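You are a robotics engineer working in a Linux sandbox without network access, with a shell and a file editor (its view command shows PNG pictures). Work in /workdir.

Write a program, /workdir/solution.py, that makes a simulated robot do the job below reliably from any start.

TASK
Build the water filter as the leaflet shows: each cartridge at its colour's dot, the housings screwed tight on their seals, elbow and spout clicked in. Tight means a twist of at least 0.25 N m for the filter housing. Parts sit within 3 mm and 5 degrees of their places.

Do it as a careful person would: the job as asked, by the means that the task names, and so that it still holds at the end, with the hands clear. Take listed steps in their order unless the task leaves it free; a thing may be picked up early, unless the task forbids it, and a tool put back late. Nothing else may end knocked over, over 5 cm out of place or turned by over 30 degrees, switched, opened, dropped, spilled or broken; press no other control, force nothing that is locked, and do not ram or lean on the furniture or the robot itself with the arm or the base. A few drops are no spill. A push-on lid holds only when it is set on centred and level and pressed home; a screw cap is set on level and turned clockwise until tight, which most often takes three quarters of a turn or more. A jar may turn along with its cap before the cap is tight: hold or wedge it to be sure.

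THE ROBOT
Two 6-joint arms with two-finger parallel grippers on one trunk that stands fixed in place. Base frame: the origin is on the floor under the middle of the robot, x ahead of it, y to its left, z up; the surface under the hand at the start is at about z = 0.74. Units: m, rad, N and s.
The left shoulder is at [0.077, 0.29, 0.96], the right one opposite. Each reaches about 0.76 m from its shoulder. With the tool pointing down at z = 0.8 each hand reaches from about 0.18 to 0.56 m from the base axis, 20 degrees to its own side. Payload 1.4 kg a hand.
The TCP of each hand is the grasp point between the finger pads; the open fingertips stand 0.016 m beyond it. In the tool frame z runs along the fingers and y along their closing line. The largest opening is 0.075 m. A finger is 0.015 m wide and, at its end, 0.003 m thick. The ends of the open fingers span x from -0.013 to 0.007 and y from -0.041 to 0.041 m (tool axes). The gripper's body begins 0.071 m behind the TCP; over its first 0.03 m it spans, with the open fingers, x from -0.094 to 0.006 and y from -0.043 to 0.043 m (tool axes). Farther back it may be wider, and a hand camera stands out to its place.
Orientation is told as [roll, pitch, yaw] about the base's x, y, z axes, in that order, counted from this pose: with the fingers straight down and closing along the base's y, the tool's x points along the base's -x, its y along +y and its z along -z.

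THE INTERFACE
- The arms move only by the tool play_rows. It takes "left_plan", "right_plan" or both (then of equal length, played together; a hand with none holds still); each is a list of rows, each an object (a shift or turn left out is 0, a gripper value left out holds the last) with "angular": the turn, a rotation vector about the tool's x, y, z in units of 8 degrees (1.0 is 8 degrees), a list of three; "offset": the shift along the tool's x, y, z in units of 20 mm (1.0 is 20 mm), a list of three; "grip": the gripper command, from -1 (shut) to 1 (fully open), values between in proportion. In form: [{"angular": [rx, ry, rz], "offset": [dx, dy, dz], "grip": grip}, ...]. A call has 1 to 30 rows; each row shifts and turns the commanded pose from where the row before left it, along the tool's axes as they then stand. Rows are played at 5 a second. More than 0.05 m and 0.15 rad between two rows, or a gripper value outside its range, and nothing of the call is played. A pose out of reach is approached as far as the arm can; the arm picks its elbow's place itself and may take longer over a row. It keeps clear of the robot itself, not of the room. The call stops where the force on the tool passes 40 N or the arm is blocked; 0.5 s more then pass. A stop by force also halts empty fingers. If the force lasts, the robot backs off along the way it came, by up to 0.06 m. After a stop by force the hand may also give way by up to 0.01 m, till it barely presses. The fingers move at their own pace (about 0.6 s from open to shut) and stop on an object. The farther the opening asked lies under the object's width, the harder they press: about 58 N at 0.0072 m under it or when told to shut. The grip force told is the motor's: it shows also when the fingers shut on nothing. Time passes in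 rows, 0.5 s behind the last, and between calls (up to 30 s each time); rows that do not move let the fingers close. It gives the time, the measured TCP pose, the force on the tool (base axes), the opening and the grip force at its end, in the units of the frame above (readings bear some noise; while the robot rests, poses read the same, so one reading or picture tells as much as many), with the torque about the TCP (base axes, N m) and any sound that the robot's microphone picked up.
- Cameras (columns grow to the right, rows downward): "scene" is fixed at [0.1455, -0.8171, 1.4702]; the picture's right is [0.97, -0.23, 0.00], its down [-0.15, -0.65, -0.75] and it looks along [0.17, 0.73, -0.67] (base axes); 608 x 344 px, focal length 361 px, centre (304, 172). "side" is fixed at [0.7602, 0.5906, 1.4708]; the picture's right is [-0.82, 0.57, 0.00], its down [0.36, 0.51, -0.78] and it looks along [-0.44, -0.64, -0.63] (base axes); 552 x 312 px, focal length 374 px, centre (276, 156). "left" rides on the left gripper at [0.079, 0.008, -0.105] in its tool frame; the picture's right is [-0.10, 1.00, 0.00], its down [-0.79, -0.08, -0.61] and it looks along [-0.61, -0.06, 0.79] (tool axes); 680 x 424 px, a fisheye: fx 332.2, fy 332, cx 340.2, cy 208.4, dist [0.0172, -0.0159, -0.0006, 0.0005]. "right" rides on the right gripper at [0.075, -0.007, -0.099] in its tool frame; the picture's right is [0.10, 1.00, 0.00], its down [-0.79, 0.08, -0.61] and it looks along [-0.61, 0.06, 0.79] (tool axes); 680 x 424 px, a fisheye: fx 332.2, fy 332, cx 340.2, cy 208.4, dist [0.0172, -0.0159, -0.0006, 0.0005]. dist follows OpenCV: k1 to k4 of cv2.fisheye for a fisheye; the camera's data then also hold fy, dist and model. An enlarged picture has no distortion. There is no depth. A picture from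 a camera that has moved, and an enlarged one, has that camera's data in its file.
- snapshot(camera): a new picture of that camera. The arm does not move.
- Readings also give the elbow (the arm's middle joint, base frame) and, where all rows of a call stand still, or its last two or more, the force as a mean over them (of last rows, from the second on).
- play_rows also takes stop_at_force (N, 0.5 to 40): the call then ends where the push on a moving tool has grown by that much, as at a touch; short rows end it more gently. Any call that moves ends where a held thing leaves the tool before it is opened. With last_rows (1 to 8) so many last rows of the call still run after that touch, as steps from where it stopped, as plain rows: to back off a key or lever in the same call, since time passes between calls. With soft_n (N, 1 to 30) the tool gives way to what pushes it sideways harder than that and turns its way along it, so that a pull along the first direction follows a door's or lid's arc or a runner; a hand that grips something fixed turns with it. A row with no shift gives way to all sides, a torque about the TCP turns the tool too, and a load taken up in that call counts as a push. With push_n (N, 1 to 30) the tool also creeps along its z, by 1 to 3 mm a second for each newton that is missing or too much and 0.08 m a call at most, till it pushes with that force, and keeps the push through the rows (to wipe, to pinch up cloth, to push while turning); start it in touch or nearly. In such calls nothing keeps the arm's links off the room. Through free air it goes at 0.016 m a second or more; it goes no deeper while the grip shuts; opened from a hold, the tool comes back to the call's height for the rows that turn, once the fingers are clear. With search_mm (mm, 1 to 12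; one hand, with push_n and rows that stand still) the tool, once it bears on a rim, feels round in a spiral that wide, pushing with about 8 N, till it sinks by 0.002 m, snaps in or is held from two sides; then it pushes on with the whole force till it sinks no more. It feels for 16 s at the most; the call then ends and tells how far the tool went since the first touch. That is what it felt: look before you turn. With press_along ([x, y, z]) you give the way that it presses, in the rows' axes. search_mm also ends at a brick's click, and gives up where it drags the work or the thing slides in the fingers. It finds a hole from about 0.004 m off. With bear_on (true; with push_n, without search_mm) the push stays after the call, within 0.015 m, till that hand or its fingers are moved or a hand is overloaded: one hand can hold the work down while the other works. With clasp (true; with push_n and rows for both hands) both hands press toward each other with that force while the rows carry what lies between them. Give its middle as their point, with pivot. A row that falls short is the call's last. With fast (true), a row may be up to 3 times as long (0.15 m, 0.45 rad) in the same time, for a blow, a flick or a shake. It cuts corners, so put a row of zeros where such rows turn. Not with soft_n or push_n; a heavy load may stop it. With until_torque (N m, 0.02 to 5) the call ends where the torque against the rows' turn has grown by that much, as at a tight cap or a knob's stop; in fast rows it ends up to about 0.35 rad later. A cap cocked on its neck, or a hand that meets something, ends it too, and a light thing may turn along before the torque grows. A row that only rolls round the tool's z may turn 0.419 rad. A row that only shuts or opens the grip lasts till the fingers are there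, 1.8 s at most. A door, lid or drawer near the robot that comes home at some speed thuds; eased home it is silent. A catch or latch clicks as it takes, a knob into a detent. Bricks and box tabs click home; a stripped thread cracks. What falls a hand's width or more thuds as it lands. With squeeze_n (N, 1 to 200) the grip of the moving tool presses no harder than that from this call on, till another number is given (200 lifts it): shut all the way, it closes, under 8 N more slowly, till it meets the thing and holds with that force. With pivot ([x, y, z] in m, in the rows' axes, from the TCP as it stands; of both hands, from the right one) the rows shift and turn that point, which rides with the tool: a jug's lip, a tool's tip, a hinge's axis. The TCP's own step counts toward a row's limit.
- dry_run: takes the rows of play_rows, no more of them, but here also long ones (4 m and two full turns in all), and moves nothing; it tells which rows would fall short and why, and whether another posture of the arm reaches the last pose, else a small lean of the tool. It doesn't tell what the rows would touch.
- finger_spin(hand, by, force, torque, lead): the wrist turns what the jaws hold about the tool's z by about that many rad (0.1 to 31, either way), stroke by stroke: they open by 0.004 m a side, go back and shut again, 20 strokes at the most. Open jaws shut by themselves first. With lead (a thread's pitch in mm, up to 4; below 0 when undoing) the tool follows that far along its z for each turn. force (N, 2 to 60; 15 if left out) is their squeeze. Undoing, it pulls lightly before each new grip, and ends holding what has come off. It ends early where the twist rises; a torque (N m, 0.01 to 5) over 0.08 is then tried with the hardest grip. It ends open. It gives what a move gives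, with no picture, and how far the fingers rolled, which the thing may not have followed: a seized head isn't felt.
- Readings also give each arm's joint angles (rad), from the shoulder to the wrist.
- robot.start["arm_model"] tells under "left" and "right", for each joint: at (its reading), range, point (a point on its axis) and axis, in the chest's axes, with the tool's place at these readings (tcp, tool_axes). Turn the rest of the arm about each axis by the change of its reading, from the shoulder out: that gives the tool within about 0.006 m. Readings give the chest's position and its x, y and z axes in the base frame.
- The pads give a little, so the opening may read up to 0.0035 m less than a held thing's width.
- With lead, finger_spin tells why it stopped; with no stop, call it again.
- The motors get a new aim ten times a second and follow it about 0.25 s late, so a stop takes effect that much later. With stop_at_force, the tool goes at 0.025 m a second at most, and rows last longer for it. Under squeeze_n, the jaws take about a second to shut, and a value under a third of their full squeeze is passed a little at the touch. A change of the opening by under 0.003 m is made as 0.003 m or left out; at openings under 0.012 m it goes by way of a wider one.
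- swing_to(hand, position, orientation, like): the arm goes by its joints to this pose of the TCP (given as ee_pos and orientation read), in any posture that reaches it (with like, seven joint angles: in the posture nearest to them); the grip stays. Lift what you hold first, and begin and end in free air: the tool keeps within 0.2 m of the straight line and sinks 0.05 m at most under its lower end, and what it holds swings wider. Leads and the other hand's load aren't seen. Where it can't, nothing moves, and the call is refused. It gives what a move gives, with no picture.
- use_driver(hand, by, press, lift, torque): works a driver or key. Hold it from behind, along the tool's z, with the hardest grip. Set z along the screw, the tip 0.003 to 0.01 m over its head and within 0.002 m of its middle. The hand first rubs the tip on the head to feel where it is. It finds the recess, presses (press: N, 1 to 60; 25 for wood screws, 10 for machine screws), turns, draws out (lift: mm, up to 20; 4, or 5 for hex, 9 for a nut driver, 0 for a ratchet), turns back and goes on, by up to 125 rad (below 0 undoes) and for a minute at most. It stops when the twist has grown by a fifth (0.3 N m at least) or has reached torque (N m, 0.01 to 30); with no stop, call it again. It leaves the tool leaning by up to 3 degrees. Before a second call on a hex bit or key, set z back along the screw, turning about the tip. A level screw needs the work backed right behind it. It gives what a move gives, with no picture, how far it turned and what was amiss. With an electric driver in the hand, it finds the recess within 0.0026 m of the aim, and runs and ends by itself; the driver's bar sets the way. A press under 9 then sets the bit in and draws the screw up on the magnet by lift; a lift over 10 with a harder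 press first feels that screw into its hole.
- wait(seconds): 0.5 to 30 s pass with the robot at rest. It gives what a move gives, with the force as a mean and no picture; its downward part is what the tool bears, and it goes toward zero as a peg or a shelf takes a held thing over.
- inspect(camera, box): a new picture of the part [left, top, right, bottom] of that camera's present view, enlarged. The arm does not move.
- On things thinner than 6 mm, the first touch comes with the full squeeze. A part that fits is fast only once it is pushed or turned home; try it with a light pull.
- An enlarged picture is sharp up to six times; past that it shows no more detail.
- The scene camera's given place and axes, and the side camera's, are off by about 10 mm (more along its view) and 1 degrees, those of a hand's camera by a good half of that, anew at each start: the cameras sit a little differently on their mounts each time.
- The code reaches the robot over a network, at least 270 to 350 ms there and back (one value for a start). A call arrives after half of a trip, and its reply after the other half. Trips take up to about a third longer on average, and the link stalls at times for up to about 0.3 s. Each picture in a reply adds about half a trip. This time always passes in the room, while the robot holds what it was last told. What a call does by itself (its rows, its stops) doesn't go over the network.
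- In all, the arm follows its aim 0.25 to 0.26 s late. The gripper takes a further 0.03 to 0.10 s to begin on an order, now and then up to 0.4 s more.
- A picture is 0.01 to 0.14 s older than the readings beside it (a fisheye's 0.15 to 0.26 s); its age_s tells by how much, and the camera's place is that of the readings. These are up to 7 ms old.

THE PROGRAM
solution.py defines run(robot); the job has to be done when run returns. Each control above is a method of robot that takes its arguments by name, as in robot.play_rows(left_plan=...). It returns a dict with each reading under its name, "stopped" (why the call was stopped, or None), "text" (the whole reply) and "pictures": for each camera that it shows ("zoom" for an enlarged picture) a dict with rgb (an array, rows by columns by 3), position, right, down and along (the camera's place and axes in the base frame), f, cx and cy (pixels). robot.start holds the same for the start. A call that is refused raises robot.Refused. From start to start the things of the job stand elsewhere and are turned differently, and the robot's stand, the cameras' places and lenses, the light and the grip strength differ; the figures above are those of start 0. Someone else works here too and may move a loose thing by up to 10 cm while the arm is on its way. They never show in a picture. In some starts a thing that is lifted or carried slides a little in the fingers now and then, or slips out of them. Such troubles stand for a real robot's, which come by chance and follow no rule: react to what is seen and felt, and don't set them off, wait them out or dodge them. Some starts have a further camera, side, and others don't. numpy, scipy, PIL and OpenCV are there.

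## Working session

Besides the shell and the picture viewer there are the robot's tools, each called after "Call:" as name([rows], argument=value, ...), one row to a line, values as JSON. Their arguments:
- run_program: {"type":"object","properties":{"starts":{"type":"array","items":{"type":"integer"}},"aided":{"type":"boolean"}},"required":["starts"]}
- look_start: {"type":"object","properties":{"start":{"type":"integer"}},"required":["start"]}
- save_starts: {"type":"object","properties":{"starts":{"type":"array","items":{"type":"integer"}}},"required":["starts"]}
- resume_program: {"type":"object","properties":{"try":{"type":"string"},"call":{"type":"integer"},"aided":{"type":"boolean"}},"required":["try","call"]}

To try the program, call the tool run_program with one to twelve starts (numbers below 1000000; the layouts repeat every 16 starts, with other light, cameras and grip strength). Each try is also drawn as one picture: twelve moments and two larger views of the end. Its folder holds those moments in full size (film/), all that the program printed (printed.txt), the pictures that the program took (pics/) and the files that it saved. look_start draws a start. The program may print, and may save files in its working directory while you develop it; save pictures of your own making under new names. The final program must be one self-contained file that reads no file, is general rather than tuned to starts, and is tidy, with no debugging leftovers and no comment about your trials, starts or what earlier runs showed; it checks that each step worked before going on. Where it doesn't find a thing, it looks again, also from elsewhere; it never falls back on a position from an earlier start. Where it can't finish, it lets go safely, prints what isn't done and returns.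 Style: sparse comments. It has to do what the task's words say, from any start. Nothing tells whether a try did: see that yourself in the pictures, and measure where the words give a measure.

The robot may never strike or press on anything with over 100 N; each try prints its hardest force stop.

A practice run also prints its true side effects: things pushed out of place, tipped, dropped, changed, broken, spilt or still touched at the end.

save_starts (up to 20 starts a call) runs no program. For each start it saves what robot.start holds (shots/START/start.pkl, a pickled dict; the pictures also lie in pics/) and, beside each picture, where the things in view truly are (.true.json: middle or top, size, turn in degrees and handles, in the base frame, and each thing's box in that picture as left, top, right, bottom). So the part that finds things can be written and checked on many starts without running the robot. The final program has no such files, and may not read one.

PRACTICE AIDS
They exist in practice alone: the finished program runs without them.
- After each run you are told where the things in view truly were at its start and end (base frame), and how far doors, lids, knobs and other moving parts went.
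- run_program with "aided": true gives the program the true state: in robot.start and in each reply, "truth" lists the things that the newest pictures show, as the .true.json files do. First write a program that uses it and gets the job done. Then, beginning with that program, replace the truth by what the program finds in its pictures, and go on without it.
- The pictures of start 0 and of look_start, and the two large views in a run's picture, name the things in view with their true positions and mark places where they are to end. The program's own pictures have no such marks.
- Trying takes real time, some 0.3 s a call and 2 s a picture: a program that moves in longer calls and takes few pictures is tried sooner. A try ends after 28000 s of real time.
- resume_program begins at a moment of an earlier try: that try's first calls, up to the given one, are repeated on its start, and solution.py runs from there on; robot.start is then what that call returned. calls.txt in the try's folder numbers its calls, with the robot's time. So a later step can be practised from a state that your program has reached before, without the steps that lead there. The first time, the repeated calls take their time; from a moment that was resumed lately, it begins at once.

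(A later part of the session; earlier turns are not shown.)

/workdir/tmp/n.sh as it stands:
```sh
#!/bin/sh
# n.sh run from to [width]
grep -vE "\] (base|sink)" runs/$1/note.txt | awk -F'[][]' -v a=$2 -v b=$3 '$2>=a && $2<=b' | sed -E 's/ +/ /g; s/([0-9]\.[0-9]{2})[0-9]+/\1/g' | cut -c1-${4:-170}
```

```bash
cd /workdir && cat src/a_core.py src/e_arm.py
```

```text
from contextlib import suppress
from functools import lru_cache
from itertools import islice, permutations

import cv2
import numpy as np
from scipy.ndimage import maximum_filter1d, minimum_filter1d
from scipy.spatial.transform import Rotation

TABLE, BACK = 0.74, 0.04
EX, EY, EZ = np.eye(3)
DOWN = np.diag([-1.0, 1.0, -1.0])
HANDS = ('left', 'right')


# ---------------------------------------------------------------- geometry

def dot(a, b):
    return np.einsum('...i,...i->...', a, b)


def lengths(v):
    return np.sqrt(dot(v, v))


def unit(v):
    return v / (lengths(v)[..., None] + 1e-12)


def norm(v):
    return float(np.linalg.norm(v))


def rot(v):
    v = np.asarray(v, float)
    if v.ndim == 1:
        return cv2.Rodrigues(v.reshape(3, 1))[0]
    return Rotation.from_rotvec(v.reshape(-1, 3)).as_matrix().reshape(v.shape + (3,))


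def rotvec(R):
    return Rotation.from_matrix(R[..., :3, :3]).as_rotvec()


def pose(R=None, p=(0, 0, 0)):
    R, p = np.eye(3) if R is None else np.asarray(R, float), np.asarray(p, float)
    T = np.zeros(np.broadcast_shapes(R.shape[:-2], p.shape[:-1]) + (4, 4))
    T[..., :3, :3], T[..., :3, 3], T[..., 3, 3] = R, p, 1
    return T


def shift(p):
    return pose(None, p)


def spin(angle, axis=EZ):
    return pose(rot(np.asarray(angle, float)[..., None] * axis))


def inv(T):
    R = np.swapaxes(T[..., :3, :3], -1, -2)
    return pose(R, -(R @ T[..., :3, 3:])[..., 0])


def apply(T, p):
    """Points under a pose; several poses put their index first."""
    p = np.asarray(p, float)
    turned = p @ np.swapaxes(T[..., :3, :3], -1, -2)
    return turned + (T[..., :3, 3] if p.ndim == 1 else T[..., None, :3, 3])


def wrap(a):
    return (a + np.pi) % (2 * np.pi) - np.pi


def nudge(x):
    """A pose from a shift and a rotation vector."""
    return pose(rot(x[..., 3:6]), x[..., :3])


def frame(z, x, p=(0, 0, 0)):
    """The pose with this z axis whose x axis lies nearest to x."""
    z = unit(z)
    y = unit(np.cross(z, x))
    x = np.cross(y, z)
    return pose(np.stack(np.broadcast_arrays(x, y, z), -1), p)


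def tool_down(p, yaw=0.0, pitch=0.0):
    """Fingers down; a positive pitch swings them forward, away from the camera."""
    return shift(p) @ spin(yaw) @ spin(pitch, -EY) @ pose(DOWN)


def backed(tool, distance=BACK):
    return tool @ shift(-distance * EZ)


def raised(T, height):
    return shift(height * EZ) @ T


def blend(A, B, t):
    t = np.asarray(t, float)[..., None]
    R = A[:3, :3] @ rot(t * rotvec(A[:3, :3].T @ B[:3, :3]))
    return pose(R, A[:3, 3] + t * (B[:3, 3] - A[:3, 3]))


def gap(A, B):
    """Distance and angle between two poses."""
    return norm(A[:3, 3] - B[:3, 3]), norm(rotvec(A[:3, :3].T @ B[:3, :3]))


def angle_about(axis, a, b):
    return np.arctan2(dot(axis, np.cross(a, b)), dot(a, b) - dot(axis, a) * dot(axis, b))


def turned(v, axis, angle):
    c, s = np.cos(angle)[..., None], np.sin(angle)[..., None]
    return v * c + np.cross(axis, v) * s + axis * dot(axis, v)[..., None] * (1 - c)


def ramp(x, low, high):
    return np.clip((x - low) / (high - low), 0, 1)


def grid(*values):
    return [g.ravel() for g in np.meshgrid(*values, indexing='ij')]


class Chain:
    """Kinematics of one arm: a yaw, three parallel pitches and a two-axis wrist."""
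    USED = [0, 1, 3, 4, 5, 6]

    def __init__(self, model, chest):
        pick = lambda key: np.array(model[key], float)[self.USED]
        self.q0, self.limits = pick('at'), pick('range')
        self.point = apply(chest, pick('point'))
        self.axis = unit(pick('axis') @ chest[:3, :3].T)
        R = Rotation.from_matrix(np.array(model['tool_axes']).T).as_matrix()
        self.home = chest @ pose(R, model['tcp'])
        self.wrist = self.point[5] + self.axis[5] * (self.axis[5] @ (self.point[4] - self.point[5]))

    def frames(self, q):
        out, T = [], np.eye(4)
        for i in range(6):
            R = rot((q[..., i, None] - self.q0[i]) * self.axis[i])
            T = T @ pose(R, self.point[i] - R @ self.point[i])
            out.append(T)
        return out

    def fk(self, q):
        return self.frames(np.asarray(q, float))[-1] @ self.home

    def axes(self, q):
        """A point on each joint's axis, and the axis."""
        F = np.stack(self.frames(q), -3)
        turn = lambda v: (F[..., :3, :3] @ v[:, :, None])[..., 0]
        return turn(self.point) + F[..., :3, 3], turn(self.axis)

    def jacobian(self, q, at):
        points, axes = self.axes(q)
        return np.hstack([np.cross(axes, at - points), axes]).T

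    def ik(self, T):
        """Elbow-up joint angles; not a number where the pose is too far away."""
        ax, pt, n = self.axis, self.point, self.axis[1]
        G = T @ inv(self.home)
        wrist = apply(G, self.wrist) - pt[0]
        yaw = angle_about(ax[0], self.wrist - pt[0], wrist)
        wrist, z, x = (turned(v, ax[0], -yaw) for v in (wrist, G[..., :3, :3] @ ax[5], G[..., :3, :3] @ ax[4]))
        sense = np.sign(np.cross(ax[4], ax[5]) @ n)
        side = sense * (np.arcsin(np.clip(z @ n, -1, 1)) - np.arcsin(ax[5] @ n))
        total = angle_about(n, turned(ax[5], ax[4], side), z)
        roll = angle_about(ax[5], ax[4], turned(turned(x, n, -total), ax[4], -side))
        flat = lambda v: v - n * dot(n, v)[..., None]
        goal = flat(wrist + pt[0] + turned(pt[3] - self.wrist, n, total) - pt[1])
        upper, fore = flat(pt[2] - pt[1]), flat(pt[3] - pt[2])
        c = (dot(goal, goal) - upper @ upper - fore @ fore) / (2 * norm(upper) * norm(fore))
        bend = angle_about(n, upper, fore)
        elbow = np.sign(bend) * np.arccos(np.where(np.abs(c) > 1, np.nan, c)) - bend
        lift = angle_about(n, upper + turned(fore, n, elbow), goal)
        d = np.stack([yaw, lift, elbow, total - lift - elbow, side, roll], -1)
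        mid = self.limits.mean(1)
        return mid + wrap(self.q0 + d - mid)

    def margin(self, q):
        """Least distance of a joint from its end (rad); negative where out of reach."""
        room = np.minimum(q - self.limits[:, 0], self.limits[:, 1] - q) - [0, 0, 0.45, 0, 0.15, 0]
        return np.nan_to_num(room.min(-1), nan=-1.0)


# ---------------------------------------------------------------- the arms

OPEN = 0.075
BAND = np.array([3.3, 12.5, 9, 9.5, 6, 5.5]) * 1e-3
STIFFNESS = np.array([80.0, 80, 80, 10, 10, 10])
FRICTION = BAND * STIFFNESS
FLEX = np.array([0, 0.3, 0.3, 5, 5, 5]) * 1e-3
BACKLASH = np.array([2.5, 1.5, 0.4, 0.4, 1.0, 0.5]) * 1e-3

# Balls round the links: the link, its place before and over the shoulder with all joints at zero, radius.
LINK_BALLS = np.array([
    [0, -0.02, -0.04, 0.05], [0, 0, 0, 0.05], [1, 0, 0.07, 0.045], [1, 0, 0.14, 0.045], [1, 0, 0.2, 0.048],
    [1, 0, 0.264, 0.058], [2, -0.05, 0.28, 0.052], [2, -0.06, 0.34, 0.043], [2, -0.06, 0.4, 0.043],
    [2, -0.06, 0.455, 0.043], [2, -0.06, 0.509, 0.048], [3, -0.085, 0.545, 0.038], [3, -0.112, 0.583, 0.044],
    [3, -0.06, 0.583, 0.044]])
LINK_MASS = np.array([0, 0, 0.3, 0.3, 0.3, 0.3, 0.2, 0.2, 0.2, 0.2, 0.2, 0.2, 0.25, 0.4])
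# Balls in a finger: x, distance behind its inner face, z, radius.
FINGER_BALLS = np.array([[x, y, z, r] for z, y, r, xs in (
    (0.0135, 0.001, 0.0025, (0.004, -0.0035)), (0.005, 0.0015, 0.0032, (0.003, -0.005, -0.012)),
    (-0.004, 0.003, 0.004, (0.002, -0.009, -0.02)), (-0.015, 0.0045, 0.005, (0.001, -0.013, -0.027)),
    (-0.027, 0.008, 0.007, (-0.001, -0.018, -0.035)), (-0.042, 0.012, 0.01, (-0.004, -0.027, -0.05)),
    (-0.06, 0.016, 0.013, (-0.006, -0.033, -0.06, -0.085))) for x in xs])
BODY_BALLS = np.array(
    [[x, y, -0.082, 0.014] for x in np.linspace(-0.083, -0.005, 5) for y in (-0.032, 0.032)]
    + [[x, y, -0.086, 0.017] for x in (-0.079, -0.044, -0.009) for y in (-0.011, 0.011)]
    + [[-0.044, 0, -0.12, 0.042], [0.008, 0, -0.128, 0.016], [0.034, 0, -0.128, 0.016], [0.06, 0, -0.128, 0.016],
       [0.091, 0, -0.121, 0.032]])


def hand_balls(width):
    balls = np.vstack([FINGER_BALLS, FINGER_BALLS * [1, -1, 1, 1], BODY_BALLS])
    side = np.repeat([0.5, -0.5, 0], [len(FINGER_BALLS)] * 2 + [len(BODY_BALLS)])
    return balls[:, :3] + (side * width)[..., None] * EY, balls[:, 3]


class Arm:
    """One arm: its readings, its commanded joints, and how its true joints differ from the read ones."""

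    def __init__(self, name, start):
        self.name, self.side = name, 1 if name == 'left' else -1
        self.chest = pose(Rotation.from_matrix(np.array(start['chest axes']).T).as_matrix(), start['chest position'])
        self.model = start['arm_model'][name]
        self.chain = self.motors = Chain(self.model, self.chest)
        zero = self.chain.frames(np.zeros(6))
        shoulder = apply(zero[1], self.chain.point[1])
        self.links = [(int(k), apply(inv(zero[int(k)]), shoulder + self.chest[:3, :3] @ [x, 0, z]))
                      for k, x, z, _ in LINK_BALLS]
        self.offset, self.trim, self.flex, self.backlash = np.zeros(6), np.zeros(6), FLEX, BACKLASH
        self.read(start)
        self.lens = View(start['pictures'][name])
        self.mount = inv(self.chain.fk(self.reading)) @ self.lens.T
        self.aim, self.sense, self.torque = self.reading.copy(), np.zeros(6), np.zeros(6)
        self.held, self.grasp, self.span = None, None, 0.0

    def read(self, reply):
        q = np.array(reply[self.name + '_joint angles'])[Chain.USED]
        R = Rotation.from_euler('xyz', reply[self.name + '_orientation']).as_matrix() @ DOWN
        T = self.motors.fk(q)
        weight = np.array([3.0, 3.0, 3.0, 0.8, 0.8, 0.8]) * 1e3
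        J = self.motors.jacobian(q, T[:3, 3]) * weight[:, None]
        miss = np.r_[reply[self.name + '_ee_pos'] - T[:3, 3], rotvec(R @ T[:3, :3].T)] * weight
        self.reading = q + np.linalg.solve(J.T @ J + np.eye(6) * 1e6, J.T @ miss)
        self.width = reply[self.name + '_gripper_width']
        self.force = np.array(reply[self.name + '_force'])
        self.moment = np.array(reply[self.name + '_moment'])

    def footing(self, x):
        """A small move of the whole arm about its foot."""
        return shift(self.motors.point[0]) @ nudge(x) @ shift(-self.motors.point[0])

    def link_places(self, frames):
        return np.stack([apply(frames[k], p) for k, p in self.links], -2)

    def weight_torque(self, q):
        frames = self.chain.frames(q)
        hand = apply(frames[-1] @ self.chain.home, [-0.035, 0, -0.09])
        places = np.concatenate([self.link_places(frames), hand[..., None, :]], -2)
        borne = np.r_[LINK_MASS, 0.75] * (np.r_[LINK_BALLS[:, 0], 5] >= np.arange(6)[:, None])
        points, axes = self.chain.axes(q)
        lever = borne @ places - borne.sum(1)[:, None] * points
        return dot(np.cross(lever, -9.81 * EZ), axes)

    def error(self, q, sense):
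        """sense: the way that each joint last moved. The trim holds near the posture in which it was measured."""
        return self.offset + self.trim + self.flex * (self.weight_torque(q) - self.torque) - self.backlash * sense

    @property
    def q(self):
        return self.reading + self.error(self.reading, self.sense)

    @property
    def T(self):
        return self.chain.fk(self.q)

    def strength(self, q, at, way=-EZ):
        """The hardest push at a point that the soft joints give before the robot takes the arm for blocked."""
        points, axes = self.chain.axes(q)
        lead = axes * (dot(np.cross(axes, at - points), way) / STIFFNESS)[..., None]
        trail = np.cross(lead, self.chain.fk(q)[..., None, :3, 3] - points).sum(-2)
        return 1 / np.maximum(lengths(trail) / 0.1, lengths(lead.sum(-2)) / 0.3)

    def balls(self, q, width=None, load=None):
        """Middles and radii of the balls round the links, the hand and its load."""
        hand, radii = hand_balls(self.width if width is None else width)
        if load is None and self.held:
            load = self.held.balls_from(self.grasp)
        if load is not None and len(load):
            hand, radii = np.vstack([hand, load[:, :3]]), np.r_[radii, load[:, 3]]
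        frames = self.chain.frames(q)
        places = np.concatenate([self.link_places(frames), apply(frames[-1] @ self.chain.home, hand)], -2)
        return places, np.r_[LINK_BALLS[:, 3], radii]


# ---------------------------------------------------------------- the room

class Solid:
    """A box (three half sizes) or a cylinder along z (radius and half length)."""

    def __init__(self, T, half):
        self.T, self.half = T, np.asarray(half, float)

    def moved(self, T):
        return Solid(T @ self.T, self.half)

    def distance(self, p):
        x, y, z = np.moveaxis(np.abs((p - self.T[:3, 3]) @ self.T[:3, :3]), -1, 0)
        d = [each - half for each, half in zip([x, y, z] if len(self.half) == 3 else [np.sqrt(x * x + y * y), z], self.half)]
        return np.sqrt(sum(np.maximum(each, 0) ** 2 for each in d)) + np.minimum(np.max(d, 0), 0)


def box(low, high):
    low, high = np.asarray(low, float), np.asarray(high, float)
    return Solid(shift((low + high) / 2), (high - low) / 2)


def rod(a, b, r):
    a, b = np.asarray(a, float), np.asarray(b, float)
    return Solid(frame(b - a, [0.3, 0.9, 0.1], (a + b) / 2), [r, norm(b - a) / 2])


def ball_gaps(a, ra, b, rb):
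    """Least gap between two sets of balls, for each pose."""
    if a.ndim == 3 and len(a) > 50:
        b = np.broadcast_to(b, a.shape[:1] + b.shape[-2:])
        return np.concatenate([ball_gaps(a[k:k + 50], ra, b[k:k + 50], rb) for k in range(0, len(a), 50)])
    square = dot(a, a)[..., :, None] + dot(b, b)[..., None, :] - 2 * a @ np.swapaxes(b, -1, -2)
    return (np.sqrt(np.abs(square, out=square), out=square) - (ra[:, None] + rb)).min((-1, -2))


def arm_gaps(a, ra, b, rb):
    """The same for the two arms, whose links the robot keeps farther apart than their hands."""
    padded = lambda r: r + 0.013 * (np.arange(len(r)) < len(LINK_BALLS))
    return ball_gaps(a, padded(ra), b, padded(rb))


def solid_gaps(places, radii, solids, far=0.05):
    """Least gap between balls and the table or these solids, for each pose."""
    flat, r = places.reshape(-1, 3), np.broadcast_to(radii, places.shape[:-1]).ravel()
    least = np.minimum(flat[:, 2] - r - TABLE, far)
    square = dot(flat, flat)
    for solid in solids:
        c = solid.T[:3, 3]
        near = np.flatnonzero(square - 2 * flat @ c + c @ c < (norm(solid.half) + r + far) ** 2)
        least[near] = np.minimum(least[near], solid.distance(flat[near]) - r[near])
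    return least.reshape(places.shape[:-1]).min(-1)


TRUNK = [box([-0.08, -0.455, 0.795], [0.17, 0.455, 0.868]), rod([-0.04, 0, 0.86], [-0.04, 0, 1.7], 0.04)]


class Space:
    """The free room of one arm among solids and the other arm."""

    def __init__(self, arm, solids, other=None, width=None, load=None):
        self.arm, self.solids, self.width, self.load = arm, TRUNK + list(solids), width, load
        self.other = other

    def clearance(self, q, margin=0.02):
        q = np.atleast_2d(q)
        out = np.full(len(q), -1.0)
        reachable = np.flatnonzero(self.arm.chain.margin(q) > margin)
        for part in np.array_split(reachable, len(reachable) // 400 + 1):
            if not len(part):
                continue
            places, radii = self.arm.balls(q[part], self.width, self.load)
            least = solid_gaps(places[:, 4:], radii[4:], self.solids)
            hand = len(LINK_BALLS)
            least = np.minimum(least, ball_gaps(places[:, hand:], radii[hand:], places[:, :9], radii[:9]))
            if self.other is not None:
                least = np.minimum(least, arm_gaps(places, radii, *self.other))
            out[part] = least
        return out

    def clearance_at(self, T):
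        return self.clearance(self.arm.chain.ik(T))

    def passable(self, a, b, need):
        """need: the clearance wanted at a, on the way, and at b."""
        length = joint_length(b - a)
        t = np.linspace(0, 1, int(length / 0.015) + 3)
        wanted = np.minimum(need[1], np.minimum(need[0] + 0.15 * t * length, need[2] + 0.15 * (1 - t) * length))
        q = a + t[:, None] * (b - a)
        return all((self.clearance(q[k::4], -0.5) >= wanted[k::4]).all() for k in (2, 0, 1, 3) if k < len(q))

    def route(self, a, b, rng, room=0.02):
        """Joint waypoints of a free way from a to b, or None."""
        nodes = np.array([a, b])
        blocked, checked = set(), set()
        for batch in range(5):
            need = np.minimum(self.clearance(nodes, -0.5) - 0.002, room)
            cost = joint_length(nodes[:, None] - nodes) + 0.03 + 4 * (room - need)
            for _ in range(150):
                for i, j in blocked:
                    cost[i, j] = cost[j, i] = np.inf
                way = shortest_way(cost)
                if way is None:
                    break
                for i, j in zip(way[:-1], way[1:]):
                    if (i, j) in checked:
                        continue
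                    if not self.passable(nodes[i], nodes[j], (need[i], room, need[j])):
                        blocked.add((i, j))
                        break
                    checked.add((i, j))
                else:
                    return nodes[way]
            nodes = np.vstack([nodes, self.detours(a, b, rng, room + 0.005, batch),
                               *(self.exits(end, rng, room, batch) for end in (a, b))])
        return None

    def detours(self, a, b, rng, room, wider):
        chain, n = self.arm.chain, 120
        t = np.clip(rng.uniform(-0.4, 1.4, (n, 1)), 0, 1)
        T = chain.fk(a + t * (b - a) + rng.normal(0, 0.08 * wider, (n, 6)))
        T[:, :3, 3] += (rng.normal(0, 0.02 + 0.02 * wider, (n, 3)) + EZ * rng.uniform(0, 0.16, (n, 1))
                        - T[:, :3, 2] * rng.uniform(0, 0.08, (n, 1)))
        q = chain.ik(T)
        return q[self.clearance(q) >= room][:14 + 8 * wider]

    def exits(self, q, rng, room, wider):
        """Freer postures that can be got to straight from a narrow place."""
        T, here = self.arm.chain.fk(q), self.clearance(q, -0.5)[0]
        if here > room + 0.005:
            return np.zeros((0, 6))
        near = q + rng.normal(size=(200, 6)) * rng.uniform(0.02, 0.25, (200, 1))
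        if not wider:
            near = self.arm.chain.ik(np.array([move(T, d) for move in (backed, raised) for d in (0.03, 0.06, 0.12)]))
        free = self.clearance(near)
        order = [k for k in np.argsort(joint_length(near - q) - 8 * np.minimum(free, room + 0.005))[:25] if free[k] > here + 0.003]
        good = (near[k] for k in order if self.passable(q, near[k], (here - 0.002, room, free[k] - 0.002)))
        return np.reshape(list(islice(good, 3)), (-1, 6))


def joint_length(dq):
    return np.sqrt(((dq * [0.5, 0.5, 0.4, 0.25, 0.2, 0.15]) ** 2).sum(-1))


def shortest_way(cost):
    """Nodes from the first to the second."""
    total, before = cost[0].copy(), np.zeros(len(cost), int)
    for _ in range(4):
        through = total[:, None] + cost
        better = through.min(0) < total - 1e-9
        before[better], total[better] = through.argmin(0)[better], through.min(0)[better]
    if not np.isfinite(total[1]):
        return None
    way = [1]
    while way[-1]:
        way.append(int(before[way[-1]]))
    return way[::-1]
```

```bash
cd /workdir && cat src/h_job.py src/dev1.py exp9.py tmp/lib.py tmp/ed.py src/HEAD.txt
```

```text
# ---------------------------------------------------------------- looking and getting about

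WORK_AREA = np.stack(grid(np.arange(0.18, 0.72, 0.04), np.arange(-0.62, 0.63, 0.04), [TABLE + 0.02]), 1)
UNSEEN = [box([0.15, -1, 0.7], [0.9, 1, 0.865]),
          Solid(shift([0.57, 0, TABLE]) @ spin(0.63, EY) @ shift([0.2, 0, 0.17]), [0.2, 0.6, 0.17])]


class Cell(Rig):
    """The robot among the things that it knows of."""

    def __init__(self, robot):
        super().__init__(robot)
        self.things, self.unseen = [], UNSEEN

    def solids(self, skip=()):
        known = [t for t in self.things if t.T is not None and t not in skip and all(a.held is not t for a in self.arms)]
        return self.unseen + [s.moved(t.T) for t in known for s in t.solids]

    def parked(self, arm):
        return arm.chain.ik(tool_down([0.27, 0.43 * arm.side, 1.06], 0.4 * arm.side, 0.3))

    def space(self, arm, skip=(), alone=False, berth=0.0, **shape):
        """alone: as it is once the other arm is parked; berth: more room for that arm."""
        other = self.other(arm)
        places, radii = other.balls(self.parked(other) if alone else other.q)
        return Space(arm, self.solids(skip), (places, radii + berth), **shape)

    def go(self, arm, q, make_way=True):
        """Takes the arm through free air to these joint angles."""
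        for berth in (0.0, 0.01, 0.02):
            way = self.find_way(arm, q, make_way, berth)
            legs = [np.linspace(a, b, int(joint_length(b - a) / 0.1) + 2)[1:] for a, b in zip(way[:-1], way[1:])]
            with suppress(Short):
                return self.follow(arm, np.vstack([np.vstack([leg, leg[-1]]) for leg in legs]))
            note('short', berth)
        raise Short(f'the {arm.name} arm keeps falling short')

    def find_way(self, arm, q, make_way, berth):
        space, other = self.space(arm, berth=berth), self.other(arm)
        if np.isnan(q).any():
            raise Trouble(f'a pose is out of reach of the {arm.name} arm')
        if joint_length(q - arm.q) > 0.12:
            arm.trim = np.zeros(6)
        make_way = make_way and joint_length(other.q - self.parked(other)) > 0.03
        in_way = make_way and (berth or arm_gaps(*arm.balls(q), *space.other) < 0.02)
        way = None if in_way else space.route(arm.q, q, self.rng)
        if way is None and make_way:
            self.park(other)
            return self.find_way(arm, q, False, berth)
        for room in (0.008, 0.004):
            way = space.route(arm.q, q, self.rng, room) if way is None else way
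        if way is None:
            raise NoWay(f'no free way for the {arm.name} arm')
        return way

    def park(self, arm):
        if joint_length(arm.q - self.parked(arm)) > 0.03:
            self.go(arm, self.parked(arm), make_way=False)

    def make_room(self, arm, tools):
        """Parks the other arm if it is near this one at any of these poses."""
        other = self.other(arm)
        if (arm_gaps(*arm.balls(arm.chain.ik(tools)), *other.balls(other.q)) < 0.015).any():
            self.park(other)

    def park_both(self):
        for arm in self.arms:
            self.go(arm, self.parked(arm))

    def preset(self, arm, width, squeeze=200):
        """Sets the opening of empty fingers, where nothing is in their way."""
        if self.space(arm, width=width).clearance(arm.q, -0.5)[0] < 0.004:
            self.go(arm, self.parked(arm))
        self.grip(arm, width, squeeze)

    def viewpoints(self, space, targets, near, far, low=0.15, count=250):
        """Joint angles of free poses whose camera looks at one of the targets, and the cameras' poses."""
        arm, rng, n = space.arm, self.rng, 30 * count
        targets = np.atleast_2d(targets)
        up, azimuth = rng.uniform(low, 1, n), rng.uniform(-np.pi, np.pi, n)
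        back = np.stack([np.sqrt(1 - up ** 2) * np.cos(azimuth), np.sqrt(1 - up ** 2) * np.sin(azimuth), up], 1)
        eye = targets[rng.integers(len(targets), size=n)] + back * rng.uniform(near, far, (n, 1))
        cameras = frame(-back, rng.normal(size=(n, 3)), eye) @ spin(-0.22, EX)
        q = arm.chain.ik(cameras @ inv(arm.mount))
        keep = np.flatnonzero((arm.chain.margin(q) > 0.06) & (np.abs(q[:, 0]) < 1.4))[:2 * count]
        keep = keep[space.clearance(q[keep]) > 0.025][:count]
        return q[keep], cameras[keep]

    def scan(self, cells, count, near=0.28, far=0.4):
        """Pictures that show these places, each from several sides."""
        options, shown = [], []
        for arm in self.arms:
            if arm.held:
                continue
            q, cameras = self.viewpoints(self.space(arm, alone=True), cells, near, far, low=0.6)
            block_gripper(arm.lens, inv(arm.mount), OPEN)
            p = apply(inv(cameras), cells)
            depth = lengths(p)
            ray = unit(cameras[:, None, :3, 3] - cells)
            worth = arm.lens.clear(arm.lens.pixel(p), depth) * np.minimum(1, near / depth) ** 2 * ray[..., 2]
            sides = np.maximum(0, 0.35 + ray[..., :2] @ np.array([[1, -1, 0, 0], [0, 0, 1, -1]]))
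            options += [(arm, each) for each in q]
            shown.append(worth[..., None] * sides)
        shown, total, chosen = np.concatenate(shown), 0, []
        for _ in range(min(count, len(options))):
            both = total + shown
            best = (np.sqrt(both).sum((1, 2)) + 2 * np.sqrt(both.sum(2)).sum(1)).argmax()
            total, shown[best] = both[best], 0
            chosen.append(options[best])
        return self.visit(chosen)

    def visit(self, stops, at=None, size=0.1):
        """A picture from each of these (arm, joint angles) that can be got to."""
        views = []
        for arm in self.arms:
            own = [q for a, q in stops if a is arm]
            while own:
                q = own.pop(int(np.argmin([joint_length(q - arm.q) for q in own])))
                with suppress(NoWay, Short):
                    self.go(arm, q)
                    views.append(self.look(arm, at, size))
        return views

    def calibrate(self, views):
        """Finds the base, and learns from its pictures where the hands and their cameras truly are."""
        for arm in self.arms:
            own = [v for v in views if v.arm is arm]
            fit_mount(arm, own[:6])
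        base, sightings = None, {}
        for attempt in range(4):
            for view in views:
                view.T = camera_pose(view)
            if base is None:
                base = find_base(views)
            if base is None:
                views += self.scan(WORK_AREA[np.abs(WORK_AREA[:, 1]) < 0.3], 4)
                continue
            base = self.learn(views, sightings, base)
            wanted = [(arm, q) for arm in self.arms for q in self.new_postures(arm, base, sightings)]
            if not wanted:
                break
            views += self.visit(wanted)
            base = self.learn(views, sightings, base)
        if base is None:
            raise Trouble('the base was not found')
        for view in views:
            view.T = camera_pose(view)
        return base

    def learn(self, views, sightings, base):
        for doubt in (1.0, 0.5):
            for view in views:
                view.T = camera_pose(view)
                if view not in sightings and shown_points(view, base, base_outline) > 70:
                    X, fit = sight_base(view, base, doubt)
                    if fit.share > 0.65 and fit.count > 70:
                        sightings[view] = view, X, fit.info
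            base = calibrate(self.arms, list(sightings.values()), base)
        return base

    def new_postures(self, arm, base, sightings):
        """Looks at the base from postures unlike those that it was seen from."""
        known = [view.reading for view in sightings if view.arm is arm]
        if len(known) >= 8:
            return []
        q, _ = self.viewpoints(self.space(arm, alone=True), apply(base, SEATS + EZ * 0.03), 0.2, 0.32, low=0.5)
        chosen = []
        for _ in range(min(9 - len(known), len(q))):
            apart = lengths((q[:, None] - np.array(known + chosen + [arm.q])) * [1, 1, 1, 1, 1, 0.5])
            chosen.append(q[apart.min(1).argmax()])
        return chosen
import pickle, time, base64, zlib, traceback
np.set_printoptions(precision=4, suppress=True, linewidth=200)
LOG=[]; NOTE=open('note.txt','w') if 'NOFILE' not in globals() else None; NCALL=[0]
def note(*a):
    print(f'[{NCALL[0]}]',*a,file=NOTE,flush=True)
def packview(v):
    d={k:x for k,x in v.__dict__.items() if k not in ('soft','blocked','cache','arm')}
    d['arm']=v.arm.name; d['rgb']=cv2.imencode('.png',v.rgb)[1]
    return d
def drawfit(fit,name):
    out={}
    for view,place,rows,uv,n in fit.outlines():
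        im=out.setdefault(id(view),view.rgb[:,:,::-1].copy())
        if len(rows):
            d,g=best_edges(*edge_peaks(view,uv,n,rows,2*view.zoom**.5),0,2*view.zoom**.5)
            for p,dd,gg in zip(uv,d,g):
                cv2.circle(im,tuple(int(round(a*4)) for a in p),5,(0,255,0) if abs(dd)<1.2 and gg>0.25 else (0,0,255),-1,cv2.LINE_AA,2)
    ims=list(out.values()); h=max(i.shape[0] for i in ims)
    cv2.imwrite(f'f{NCALL[0]:03d}_{name}.jpg',np.hstack([cv2.copyMakeBorder(i,0,h-i.shape[0],0,0,0) for i in ims]))
class Spy:
    def __init__(s,robot): s.r=robot; s.start=robot.start; s.Refused=robot.Refused; s.job=None; s.truth=None
    def __getattr__(s,name):
        def f(**k):
            NCALL[0]+=1
            r=getattr(s.r,name)(**k)
            if r.get('truth'): s.truth=r['truth']
            LOG.append(dict(n=NCALL[0],wall=time.time(),cpu=time.process_time(),name=name,k={a:(len(b) if a.endswith('plan') else b) for a,b in k.items()},r={a:b for a,b in r.items() if a not in('pictures',)}))
            if r.get('stopped'): note('STOPPED',r['stopped'])
            for line in r.get('text','').splitlines():
                if any(w in line.lower() for w in ('click','sound','thud','heard','crack','microphone')): note('SOUND',line,[a for a in r if 'left' not in a and 'right' not in a])
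            return r
        return f
def plain(o,job,top=False):
    if not top:
        if any(o is a for a in job.arms): return ('@arm',o.name)
        if any(o is t for t in job.things): return ('@thing',[o is t for t in job.things].index(True))
    if isinstance(o,(list,tuple)): return ('@seq',type(o).__name__,[plain(x,job) for x in o])
    if isinstance(o,dict): return ('@dict',[(plain(k,job),plain(v,job)) for k,v in o.items()])
    if type(o).__name__ in globals() and hasattr(o,'__dict__'):
        d={k:v for k,v in o.__dict__.items() if k not in('robot','fit','cache','soft','blocked','rgb','views') and not callable(v)}
        return ('@obj',type(o).__name__,{k:plain(v,job) for k,v in d.items()})
    return o
def revive(o,job):
    if isinstance(o,tuple):
        if o[0]=='@arm': return job.arms[HANDS.index(o[1])]
        if o[0]=='@thing': return job.things[o[1]]
        if o[0]=='@seq': return (list if o[1]=='list' else tuple)(revive(x,job) for x in o[2])
        if o[0]=='@dict': return {revive(k,job):revive(v,job) for k,v in o[1]}
        if o[0]=='@obj':
            x=globals()[o[1]].__new__(globals()[o[1]]); x.__dict__.update({k:revive(v,job) for k,v in o[2].items()})
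            if o[1]=='View': x.blocked=np.full((x.h,x.w),9.,np.float32)
            return x
    return o
def save(job):
    S=dict(n=NCALL[0],job=plain(job,job,True),arms=[plain(a,job,True) for a in job.arms],things=[plain(t,job,True) for t in job.things])
    open(f'ck{NCALL[0]:04d}.pkl','wb').write(zlib.compress(pickle.dumps(S))); note('CHECKPOINT')
def load(cls,robot,data):
    S=pickle.loads(zlib.decompress(data)); job=cls.__new__(cls); NCALL[0]=S['n']
    job.arms=[Arm.__new__(Arm) for _ in HANDS]; job.things=[globals()[t[1]].__new__(globals()[t[1]]) for t in S['things']]
    for x,o in zip(job.arms+job.things,S['arms']+S['things']): x.__dict__.update({k:revive(v,job) for k,v in o[2].items()})
    for a in job.arms: a.__dict__.setdefault('trim',np.zeros(6))
    for t in job.things: t.__dict__.setdefault('mounted',False)
    job.__dict__.update({k:revive(v,job) for k,v in S['job'][2].items() if k not in('arms','things')}); job.robot=robot
    return job
def begin(cls,robot):
    robot=Spy(robot)
    job=load(cls,robot,base64.b64decode(STATE)) if 'STATE' in globals() else cls(robot)
    play=job.play
    def played(arm,aims,*a,**k):
        try: return play(arm,aims,*a,**k)
        finally: LOG[-1].update(arm=arm.name,aim=np.array(aims)[-1],reading=arm.reading.copy(),T=arm.T,J=arm.motors.jacobian(arm.reading,arm.motors.fk(arm.reading)[:3,3]))
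    job.play=played
    return job
def true_of(job,name,cam='scene'):
    """true things by name, in the true base's frame (mm), with yaw"""
    r=job.call('snapshot',camera=cam); th=r.get('truth') or []
    b=[t for t in th if 'base' in t['name']]
    if b: job.trueB=pose(rot(EZ*np.radians(b[0]['yaw'])),b[0]['centre'][:2]+[.74])
    return [(t['name'][:14],(apply(inv(job.trueB),t['centre'])*1000).round(1).tolist(),t.get('yaw'),t.get('size')) for t in th if name in t['name']]
def finish():
    pickle.dump(LOG,open('log.pkl','wb'))
SHOTS=[]
def shot(c,at,flush=False,size=.045):
    ims=[c.look(a,at,size).rgb[:,:,::-1] for a in c.arms]; SHOTS.append(cv2.resize(np.vstack(ims),(300,600),interpolation=cv2.INTER_AREA))
    if flush: cv2.imwrite(f's{NCALL[0]:03d}.jpg',np.hstack(SHOTS)); SHOTS.clear()
def run(robot):
    c=begin(Job,robot)
    persist=c.persist
    c.persist=lambda step,*parts: None if (parts[0].done if parts else c.dots is not None) else persist(step,*parts)
    try:
        c.build()
    except Exception:
        note(traceback.format_exc()); print('EXC'); save(c)
    try: c.stand_back()
    except Exception: note(traceback.format_exc()); print('EXC2')
    finish()
import pickle,glob,json,time,sys
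exec(''.join(open('/workdir/src/'+f).read() for f in sorted(__import__('os').listdir('/workdir/src')) if f[1]=='_'))
np.set_printoptions(precision=4,suppress=True,linewidth=200)
def draw(fit,sc=1.0,ims=None):
    out=[]
    for k,(view,place,rows,uv,n) in enumerate(fit.outlines()):
        im=cv2.resize(view.rgb[:,:,::-1].copy(),None,fx=sc,fy=sc,interpolation=cv2.INTER_CUBIC) if ims is None else ims[k]
        if len(rows):
          d,g=best_edges(*edge_peaks(view,uv,n,rows,2*view.zoom**.5),0,2*view.zoom**.5)
          for p,dd,gg in zip(uv,d,g):
            cv2.circle(im,tuple(int(round(((a+.5)*sc-.5)*4)) for a in p),5,(0,255,0) if abs(dd)<1.2 and gg>0.25 else (0,0,255),-1,cv2.LINE_AA,2)
        out.append(im)
    return out
def mont(ims,cols=2,name='tmp/m.png',sc=1):
    h=max(i.shape[0] for i in ims); w=max(i.shape[1] for i in ims)
    ims=[cv2.copyMakeBorder(i,0,h-i.shape[0],0,w-i.shape[1],0) for i in ims]
    while len(ims)%cols: ims.append(ims[0]*0)
    m=np.vstack([np.hstack(ims[i:i+cols]) for i in range(0,len(ims),cols)])
    cv2.imwrite(name,cv2.resize(m,None,fx=sc,fy=sc,interpolation=cv2.INTER_AREA))
def toolT(d,h): return pose(Rotation.from_euler('xyz',d[h+'_orientation']).as_matrix()@DOWN,d[h+'_ee_pos'])

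def oldviews(run,arms):
    out=[]
    for l in pickle.load(open(run+'/log.pkl','rb'))['log']:
        if l['cam'] not in HANDS: continue
        a=arms[HANDS.index(l['cam'])]; a.read(l['read']); v=View(l['pic']); v.arm,v.reading,v.width,v.tag,v.truth=a,a.reading.copy(),a.width,l['tag'],l['truth']; out.append(v)
    return out
def unpack(d,arms):
    v=View.__new__(View); v.__dict__.update(d); v.rgb=cv2.imdecode(d['rgb'],1); v.arm=arms[HANDS.index(d['arm'])]
    v.blocked=np.full((v.h,v.w),9.,np.float16); v.sense=getattr(v,'sense',np.zeros(6))
    block_gripper(v,inv(v.arm.mount),v.width); return v
def survey(run):
    D=pickle.load(open(run+'/survey.pkl','rb')); arms=[Arm(h,D['start']) for h in HANDS]
    th={}
    for ts in D['truth']:
        for t in ts or []: th[t['name'],tuple(t['centre'])]=t
    return arms,[unpack(d,arms) for d in D['views']],list(th.values()),D

def calibrated(run):
    import os
    arms,V,th,D=survey(run); f=run+'/cal2.pkl'
    if not os.path.exists(f):
        for a in arms: fit_mount(a,[v for v in V if v.arm is a][:6])
        for v in V: v.T=camera_pose(v)
        c=Cell.__new__(Cell); c.arms=arms; S={}; B=c.learn(V,S,D['B']); B=c.learn(V,S,B)
        pickle.dump(([(a.offset,a.flex,a.mount,a.chain.__dict__,a.fingers) for a in arms],B),open(f,'wb'))
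    C,B=pickle.load(open(f,'rb'))
    for a,c in zip(arms,C):
        a.offset,a.flex,a.mount,_,a.fingers=c; a.chain=Chain.__new__(Chain); a.chain.__dict__.update(c[3])
    for v in V: v.T=camera_pose(v); v.blocked[:]=9; block_gripper(v,inv(v.arm.mount),v.width)
    b=[t for t in th if 'base' in t['name']][0]; G=B@inv(pose(rot(EZ*np.radians(b['yaw'])),b['centre'][:2]+[.74]))
    for t in th: t['p']=apply(G,t['centre']); t['a']=np.radians(t['yaw'])+np.arctan2(G[1,0],G[0,0])
    return arms,V,th,B

def offline(run,cls=None):
    """a planner with things placed from the survey pictures (cached)"""
    import os
    arms,V,th,B=calibrated(run); D=pickle.load(open(run+'/survey.pkl','rb'))
    class R: start=D['start']
    c=(cls or Planner)(R); c.left,c.right=c.arms=arms; c.base.T=B; f=run+'/things.pkl'
    for a in arms: a.reading=c.parked(a); a.width=OPEN
    if not os.path.exists(f):
        c.close_looks=lambda *a:V; c.scan=lambda *a:[]
        try: c.search(V)
        except Trouble as e: print(e)
        dots = apply(B, SEATS * [1, 0, 0] + [0, DOT_Y, PLATE[2]])
        print(run,colour_names([colour_at(V, d + ball_ring(0, 0.004, 0, 5)[:, :3]) for d in dots]),end=' ')
        sh=colour_names([colour_at(V, apply(k.T, ball_ring(0.085, 0.0135, 0, 8)[:, :3])) for k in c.cartridges])
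        for k,s in zip(c.cartridges,sh): k.name=s+' '+k.name
        for t in c.things[1:]:
            if t.T is not None:
                m=apply(t.T,t.middle if t is not c.leaflet else [.0965,0,0]); print(round(1000*min(norm((m-u['p'])[:2]) for u in th if t.name.split()[0] in u['name'])),end=' ')
        print(flush=True)
        pickle.dump([(t.name,t.T) for t in c.things],open(f,'wb'))
    for t,(n,T) in zip(c.things,pickle.load(open(f,'rb'))): t.name,t.T=n,T
    c.unseen=[]
    return c
RUNS=sorted(glob.glob('runs/009_start*'))+sorted(glob.glob('runs/010_start*'))
def zooms(f):
    D=pickle.load(open(f,'rb')); A=[type('A',(),dict(mount=D['mount'][h],name=h)) for h in HANDS]
    return [unpack(d,A) for d in D['views']],D
NOFILE=1
exec(open('/workdir/src/dev1.py').read())
def note(*a): print(*a)
def ck(f,cls=None): return load(cls or globals().get('Job',Hands),None,open(f,'rb').read())
def ck_at(run,n):
    """state at call n: the checkpoint before it, with the arms as the log has them"""
    f=[x for x in sorted(glob.glob(run+'/ck*')) if int(x[-8:-4])<=n][-1]; c=ck(f)
    for l in pickle.load(open(run+'/log.pkl','rb')):
        if l['n']>n: break
        if 'left_ee_pos' in l['r']:
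            for a in c.arms: a.read(l['r'])
        if 'aim' in l: a=getattr(c,l['arm']); a.aim=l['aim']; a.trim=np.zeros(6)
    NCALL[0]=n; return c
def keep(c,name):
    import os
    save(c); os.replace(f'ck{NCALL[0]:04d}.pkl',name)
def views_from(run,c,a,b,kinds=('snapshot',)):
    """the hand pictures of calls a..b, posed with c's calibration"""
    from PIL import Image
    files=sorted(f for f in glob.glob(run+'/pics/*.png') if not f.split('/')[-1].startswith('000')); out=[]; k=0
    sense={h:np.zeros(6) for h in HANDS}; last={}
    keepstate=[(x.reading,x.width,x.trim,x.torque) for x in c.arms]
    for l in pickle.load(open(run+'/log.pkl','rb')):
        if l['name'] not in('snapshot','inspect'): continue
        f=files[k]; k+=1
        if not(a<=l['n']<=b) or l['name'] not in kinds or l['k']['camera'] not in HANDS: continue
        pic=json.load(open(f[:-4]+'.json')); pic['rgb']=np.array(Image.open(f).convert('RGB'))
        for x in c.arms: x.trim=np.zeros(6); x.torque=np.zeros(6)
        arm=getattr(c,l['k']['camera']); v=View(pic)
        rd=LASTREAD(run,l['n'])
        for x in c.arms: x.read(rd)
        v.arm,v.reading,v.sense,v.width,v.n,v.truth=arm,arm.reading,np.zeros(6),arm.width,l['n'],l['r'].get('truth')
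        v.T=camera_pose(v); block_trunk(v); block_gripper(v,inv(arm.mount),arm.width); o=c.other(arm); block_gripper(v,inv(v.T)@o.T,o.width)
        P,R=o.balls(o.q,load=np.zeros((0,4))); block_balls(v,P[R>.014],R[R>.014]); out.append(v)
    for x,s in zip(c.arms,keepstate): x.reading,x.width,x.trim,x.torque=s
    return out
_L={}
def LASTREAD(run,n):
    if run not in _L: _L[run]=pickle.load(open(run+'/log.pkl','rb'))
    return [l['r'] for l in _L[run] if l['n']<=n and 'left_ee_pos' in l['r']][-1]
def sub(f,a,b):
    f='/workdir/src/'+f; s=open(f).read(); assert s.count(a)==1,(f,a,s.count(a)); open(f,'w').write(s.replace(a,b))
def cut(f,a,b,new):
    """replace from a up to (not including) b; b None: to the end"""
    f='/workdir/src/'+f; s=open(f).read(); assert s.count(a)==1,(f,a,s.count(a)); i=s.index(a); j=len(s) if b is None else s.index(b,i+1); open(f,'w').write(s[:i]+new+s[j:])
"""Builds the water filter: seals, cartridges, housings, elbow and spout.

The hand cameras find the things by their outlines and, by looking at the base, where the hands truly are.
Each part is then taken, passed to the other hand if need be, fitted and looked at before the next one.
"""
```

```bash
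cd /workdir && cat src/f_rig.py; sh tmp/n.sh 057_start77 370 440 190; echo; sh tmp/n.sh 057_start80 280 345 190
```

```text
# ---------------------------------------------------------------- moving

class Trouble(Exception):
    """A step did not go as planned."""


class Stopped(Trouble):
    """The robot ended a move at a force or a torque."""


class Short(Trouble):
    """The robot did not go all the way."""


class NoWay(Trouble):
    """No free way was found."""


class Lost(Trouble):
    """A thing is not where it was taken to be."""

    def __init__(self, thing, why='is not where it was'):
        super().__init__(f'the {thing.name} {why}')
        self.thing = thing


class Rig:
    """The robot's controls, in terms of true poses."""

    def __init__(self, robot):
        self.robot = robot
        self.left, self.right = self.arms = [Arm(name, robot.start) for name in HANDS]
        self.rng = np.random.default_rng(1)
        self.heard = ''

    def other(self, arm):
        return self.right if arm is self.left else self.left

    def call(self, control, moving=None, **arguments):
        try:
            reply = getattr(self.robot, control)(**arguments)
        except self.robot.Refused as refusal:
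            raise Trouble(f'{control} was refused: {refusal}')
        self.heard += str(reply.get('heard', ''))
        stopped = reply.get('stopped') or ''
        if 'left_ee_pos' in reply:
            for arm in self.arms:
                arm.read(reply)
        if stopped and moving:
            moving.aim, moving.sense, moving.torque = moving.reading.copy(), np.zeros(6), np.zeros(6)
        for arm in self.arms:
            if arm.held and (arm.width < 0.4 * arm.span or arm is moving and 'left the tool' in stopped):
                part, arm.held = arm.held, None
                part.T = shift(arm.T[:3, 3] * [1, 1, 0]) @ part.rests[0][0]
                raise Lost(part, 'slipped out of the fingers')
        if stopped and moving:
            raise Stopped(f'the {moving.name} arm was {stopped}')
        return reply

    def rows(self, arm, aims):
        T = arm.chain.fk(np.vstack([arm.aim, aims]))
        steps = inv(T[:-1]) @ T[1:]
        return [{'offset': (D[:3, 3] / 0.02).tolist(), 'angular': (rotvec(D) / np.radians(8)).tolist()}
                for D in steps]

    def split(self, arm, aims, step, turn):
        """The same way in rows that are no longer than this."""
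        out, last = [], arm.aim
        for aim in aims:
            T = arm.chain.fk(np.linspace(last, aim, 9))
            D = inv(T[:-1]) @ T[1:]
            size = max(lengths(D[:, :3, 3]).max() / step, lengths(rotvec(D)).max() / turn)
            out.extend(np.linspace(last, aim, int(8 * size) + 2)[1:])
            last = aim
        return np.array(out)

    def play(self, arm, aims, step=0.035, turn=0.135, **options):
        """Commands these joint angles one after the other."""
        aims = self.split(arm, aims, step, turn)
        for first in range(0, len(aims), 30):
            part = aims[first:first + 30]
            rows, arm.aim = self.rows(arm, part), part[-1]
            reply = self.call('play_rows', arm, **{arm.name + '_plan': rows}, **options)
            if 'out of reach' in reply['text']:
                arm.aim = arm.reading + np.clip(arm.aim - arm.reading, -BAND, BAND)
                raise Short(f'the {arm.name} arm fell short')
        return reply

    def follow(self, arm, way, free=True, torque=0.0, **options):
        """Goes along true joint angles, leading each joint by its friction and by the torque that it is to give.

        free: nothing is touched, so what the arm falls short by is made up for in the next move.
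        """
        way = np.atleast_2d(way)
        if np.isnan(way).any():
            raise Trouble(f'a pose is out of reach of the {arm.name} arm')
        aims, last = [], arm.q
        for q, arm.torque in zip(way, np.broadcast_to(torque, way.shape)):
            moved = np.abs(q - last) > 0.0015
            arm.sense, last = np.where(moved, np.sign(q - last), arm.sense), np.where(moved, q, last)
            aims.append(q - arm.error(q, arm.sense) + arm.sense * BAND + arm.torque / STIFFNESS)
        reply = self.play(arm, aims, **options)
        if free:
            arm.aim = arm.aim + 0.6 * np.clip(arm.q - way[-1], -0.04, 0.04)
        return reply

    def line(self, arm, goal, step=0.012, turn=0.1, **options):
        start = arm.T
        distance, angle = gap(start, goal)
        n = int(max(distance / step, angle / turn)) + 1
        return self.follow(arm, arm.chain.ik(blend(start, goal, np.arange(1, n + 1) / n)), **options)

    def settle(self, arm, goal, way, within=0.001, point=(0, 0, 0), tries=4):
        """Comes up to a pose along this way again and again, till this point of the tool is where goal has it."""
        q, aim = arm.chain.ik(goal), apply(goal, point)
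        run_up = q - arm.chain.ik(shift(-0.005 * way) @ goal)
        run_up = np.where(run_up < 0, -1, 1) * np.maximum(np.abs(run_up), BAND)
        for _ in range(tries):
            miss = apply(arm.T, point) - aim
            if norm(miss - 0.6 * way * (way @ miss)) < within and gap(arm.T, goal)[1] < 0.015:
                break
            self.follow(arm, q - run_up * np.array([[1], [1], [0.5], [0]]))
        return norm(apply(arm.T, point) - aim)

    def grip(self, arm, width, squeeze=200):
        row = {'grip': float(np.clip(2 * width / OPEN - 1, -1, 1))}
        return self.call('play_rows', arm, **{arm.name + '_plan': [row]}, squeeze_n=squeeze)

    def look(self, arm, at=None, size=0.1):
        """A picture of the hand's camera; with at, enlarged to show size metres round that point."""
        camera = arm.T @ arm.mount
        if at is None:
            pic = self.call('snapshot', camera=arm.name)['pictures'][arm.name]
        else:
            p = apply(inv(camera), at)
            half = np.clip(arm.lens.f[0] * np.arctan(size / norm(p)), 40, 190)
            middle = np.clip(arm.lens.pixel(p), half, [arm.lens.w - half, arm.lens.h - half])
            part = [int(round(v)) for v in np.r_[middle - half, middle + half]]
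            pic = self.call('inspect', camera=arm.name, box=part)['pictures']['zoom']
        view = View(pic)
        view.arm, view.reading, view.sense, view.width, view.T = arm, arm.reading, arm.sense, arm.width, camera
        block_gripper(view, inv(arm.mount), arm.width)
        block_trunk(view)
        other = self.other(arm)
        block_gripper(view, inv(camera) @ other.T, other.width)
        places, radii = other.balls(other.q, load=np.zeros((0, 4)))
        block_balls(view, places[radii > 0.014], radii[radii > 0.014])
        return view
[370] tighten 0.09 0.15 [-0.24 0.12 0.10]
[370] turned 688 False [0.42 0.01 0.2 ] [-0.17 -0.02 0.1 ]
[376] STOPPED stopped in row 4 (right hand): the torque grew by the amount asked; the commanded pose is now the measured one
[376] turned 724 True [0.2 0.21 0.23] [0.07 0.06 0.03]
[380] tighten 0.61 0.17 [-0.29 0.72 0.55]
[380] turned 725 False [0.2 0.21 0.23] [-0.01 0.17 0.55]
[386] on base housing [0.58, 0.58] 228 [-0.02 8.19 33.18 -3.14 3.00 -0.00]
[387] DONE housing [('filter housing', [-154.6, -249.0, 29.0], -152.0, [0.05, 0.05, 0.11]), ('filter housing', [-0.3, 7.3, 92.0], 155.0, [0.05, 0.05, 0.11]), ('filter housing', [-274.0, 21.4
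[387] CHECKPOINT
[387] choose [[0.1, 0.4], [1.5, 1.5]]
[390] pick housing left 0.7 [-0.29 0.38 0. ]
[397] seize [ 0.25 0.36 0.61 -2.28 1.61 0.48] 0.05 0.05
[399] gauge first 0.6 124
[399] gauge housing 0.6 124 [ 0.63 0.04 -0.04 -8.23 6.07 -14.26] [ 0. 0. 0. 0. -0. -0. -0. -0. -0.]
[405] gauge first 0.21 210
[405] gauge housing 0.21 210 [ -2.33 0.84 2.22 -14.74 -7.36 -25.73] [-0.50 -0.92 0.48 -0.34 -0.24 -0.83 1.67 -3.35 -0.12]
[405] TROUBLE fit_housing Trouble('the housing is not seen in the fingers') 
[411] gauge first 0.16 210
[411] gauge housing 0.16 210 [ 3.70 0.26 -0.31 1.76 -13.09 2.94] [-0.26 -0.47 -0.47 0.87 -0.44 1.28 -0.55 -2.38 -0.25]
[411] TROUBLE fit_housing Trouble('the housing is not seen in the fingers') 
[417] gauge first 0.16 208
[417] gauge housing 0.16 208 [ 0.43 -0.24 -0.68 0.95 -11.07 1.87 ] [ 0.22 0.38 0.11 -1.35 0.16 0.24 0.41 1.37 -0.67]
[417] TROUBLE fit_housing Trouble('the housing is not seen in the fingers') 
[421] SOUND heard: thud ['stopped', 'text', 'time_s', 'chest position', 'chest axes', 'heard', 'truth', 'pictures']

[286] left -0.4
[292] on base green cartridge [0.79, 0.43] 132 [91.55 8.55 46.06 5.53 1.80 -0.00]
[293] DONE green cartridge [('green filter c', [91.6, 8.4, 95.0], 174.0, [0.03, 0.03, 0.09])]
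[293] CHECKPOINT
[293] choose [[0.3, 0.1, 0.3], [0.1, 0.1, 0.1], [0.1, 0.1, 0.1]]
[296] pick housing left 0.85 [-1.59 -0.22 0. ]
[299] seize [0.60 0.51 0.42 1.99 4.18 1.23] 0.05 0.05
[301] gauge housing 0.65 99 [-0.16 0.07 -1.32 2.54 -0.74 -6.91] [ 0. 0. 0. -0. -0. -0. -0. 0. 0.]
[309] gauge first 0.1 266
[309] gauge housing 0.2 228 [ 17.98 -0.01 -2.53 -2.15 136.83 6.18] [ 0.96 0.90 -1.49 -0.29 0.29 -0.02 0.01 -0.60 -0.08]
[309] TROUBLE fit_housing Trouble('the housing is not seen in the fingers') 
[317] gauge first 0.19 293
[317] gauge housing 0.19 293 [-0.84 0.41 -0.61 -5.00 21.58 14.51] [ 0.62 -0.13 -0.16 -0.26 0.07 0.72 0.01 0.02 -0.00]
[317] TROUBLE fit_housing Trouble('the housing is not seen in the fingers') 
[325] gauge first 0.19 262
[325] gauge housing 0.19 262 [-0.77 0.28 -0.44 1.59 -1.48 -4.05] [-0.80 -0.56 2.81 -0.64 -0.64 -0.34 0.32 -0.99 -0.00]
[325] TROUBLE fit_housing Trouble('the housing is not seen in the fingers') 
```

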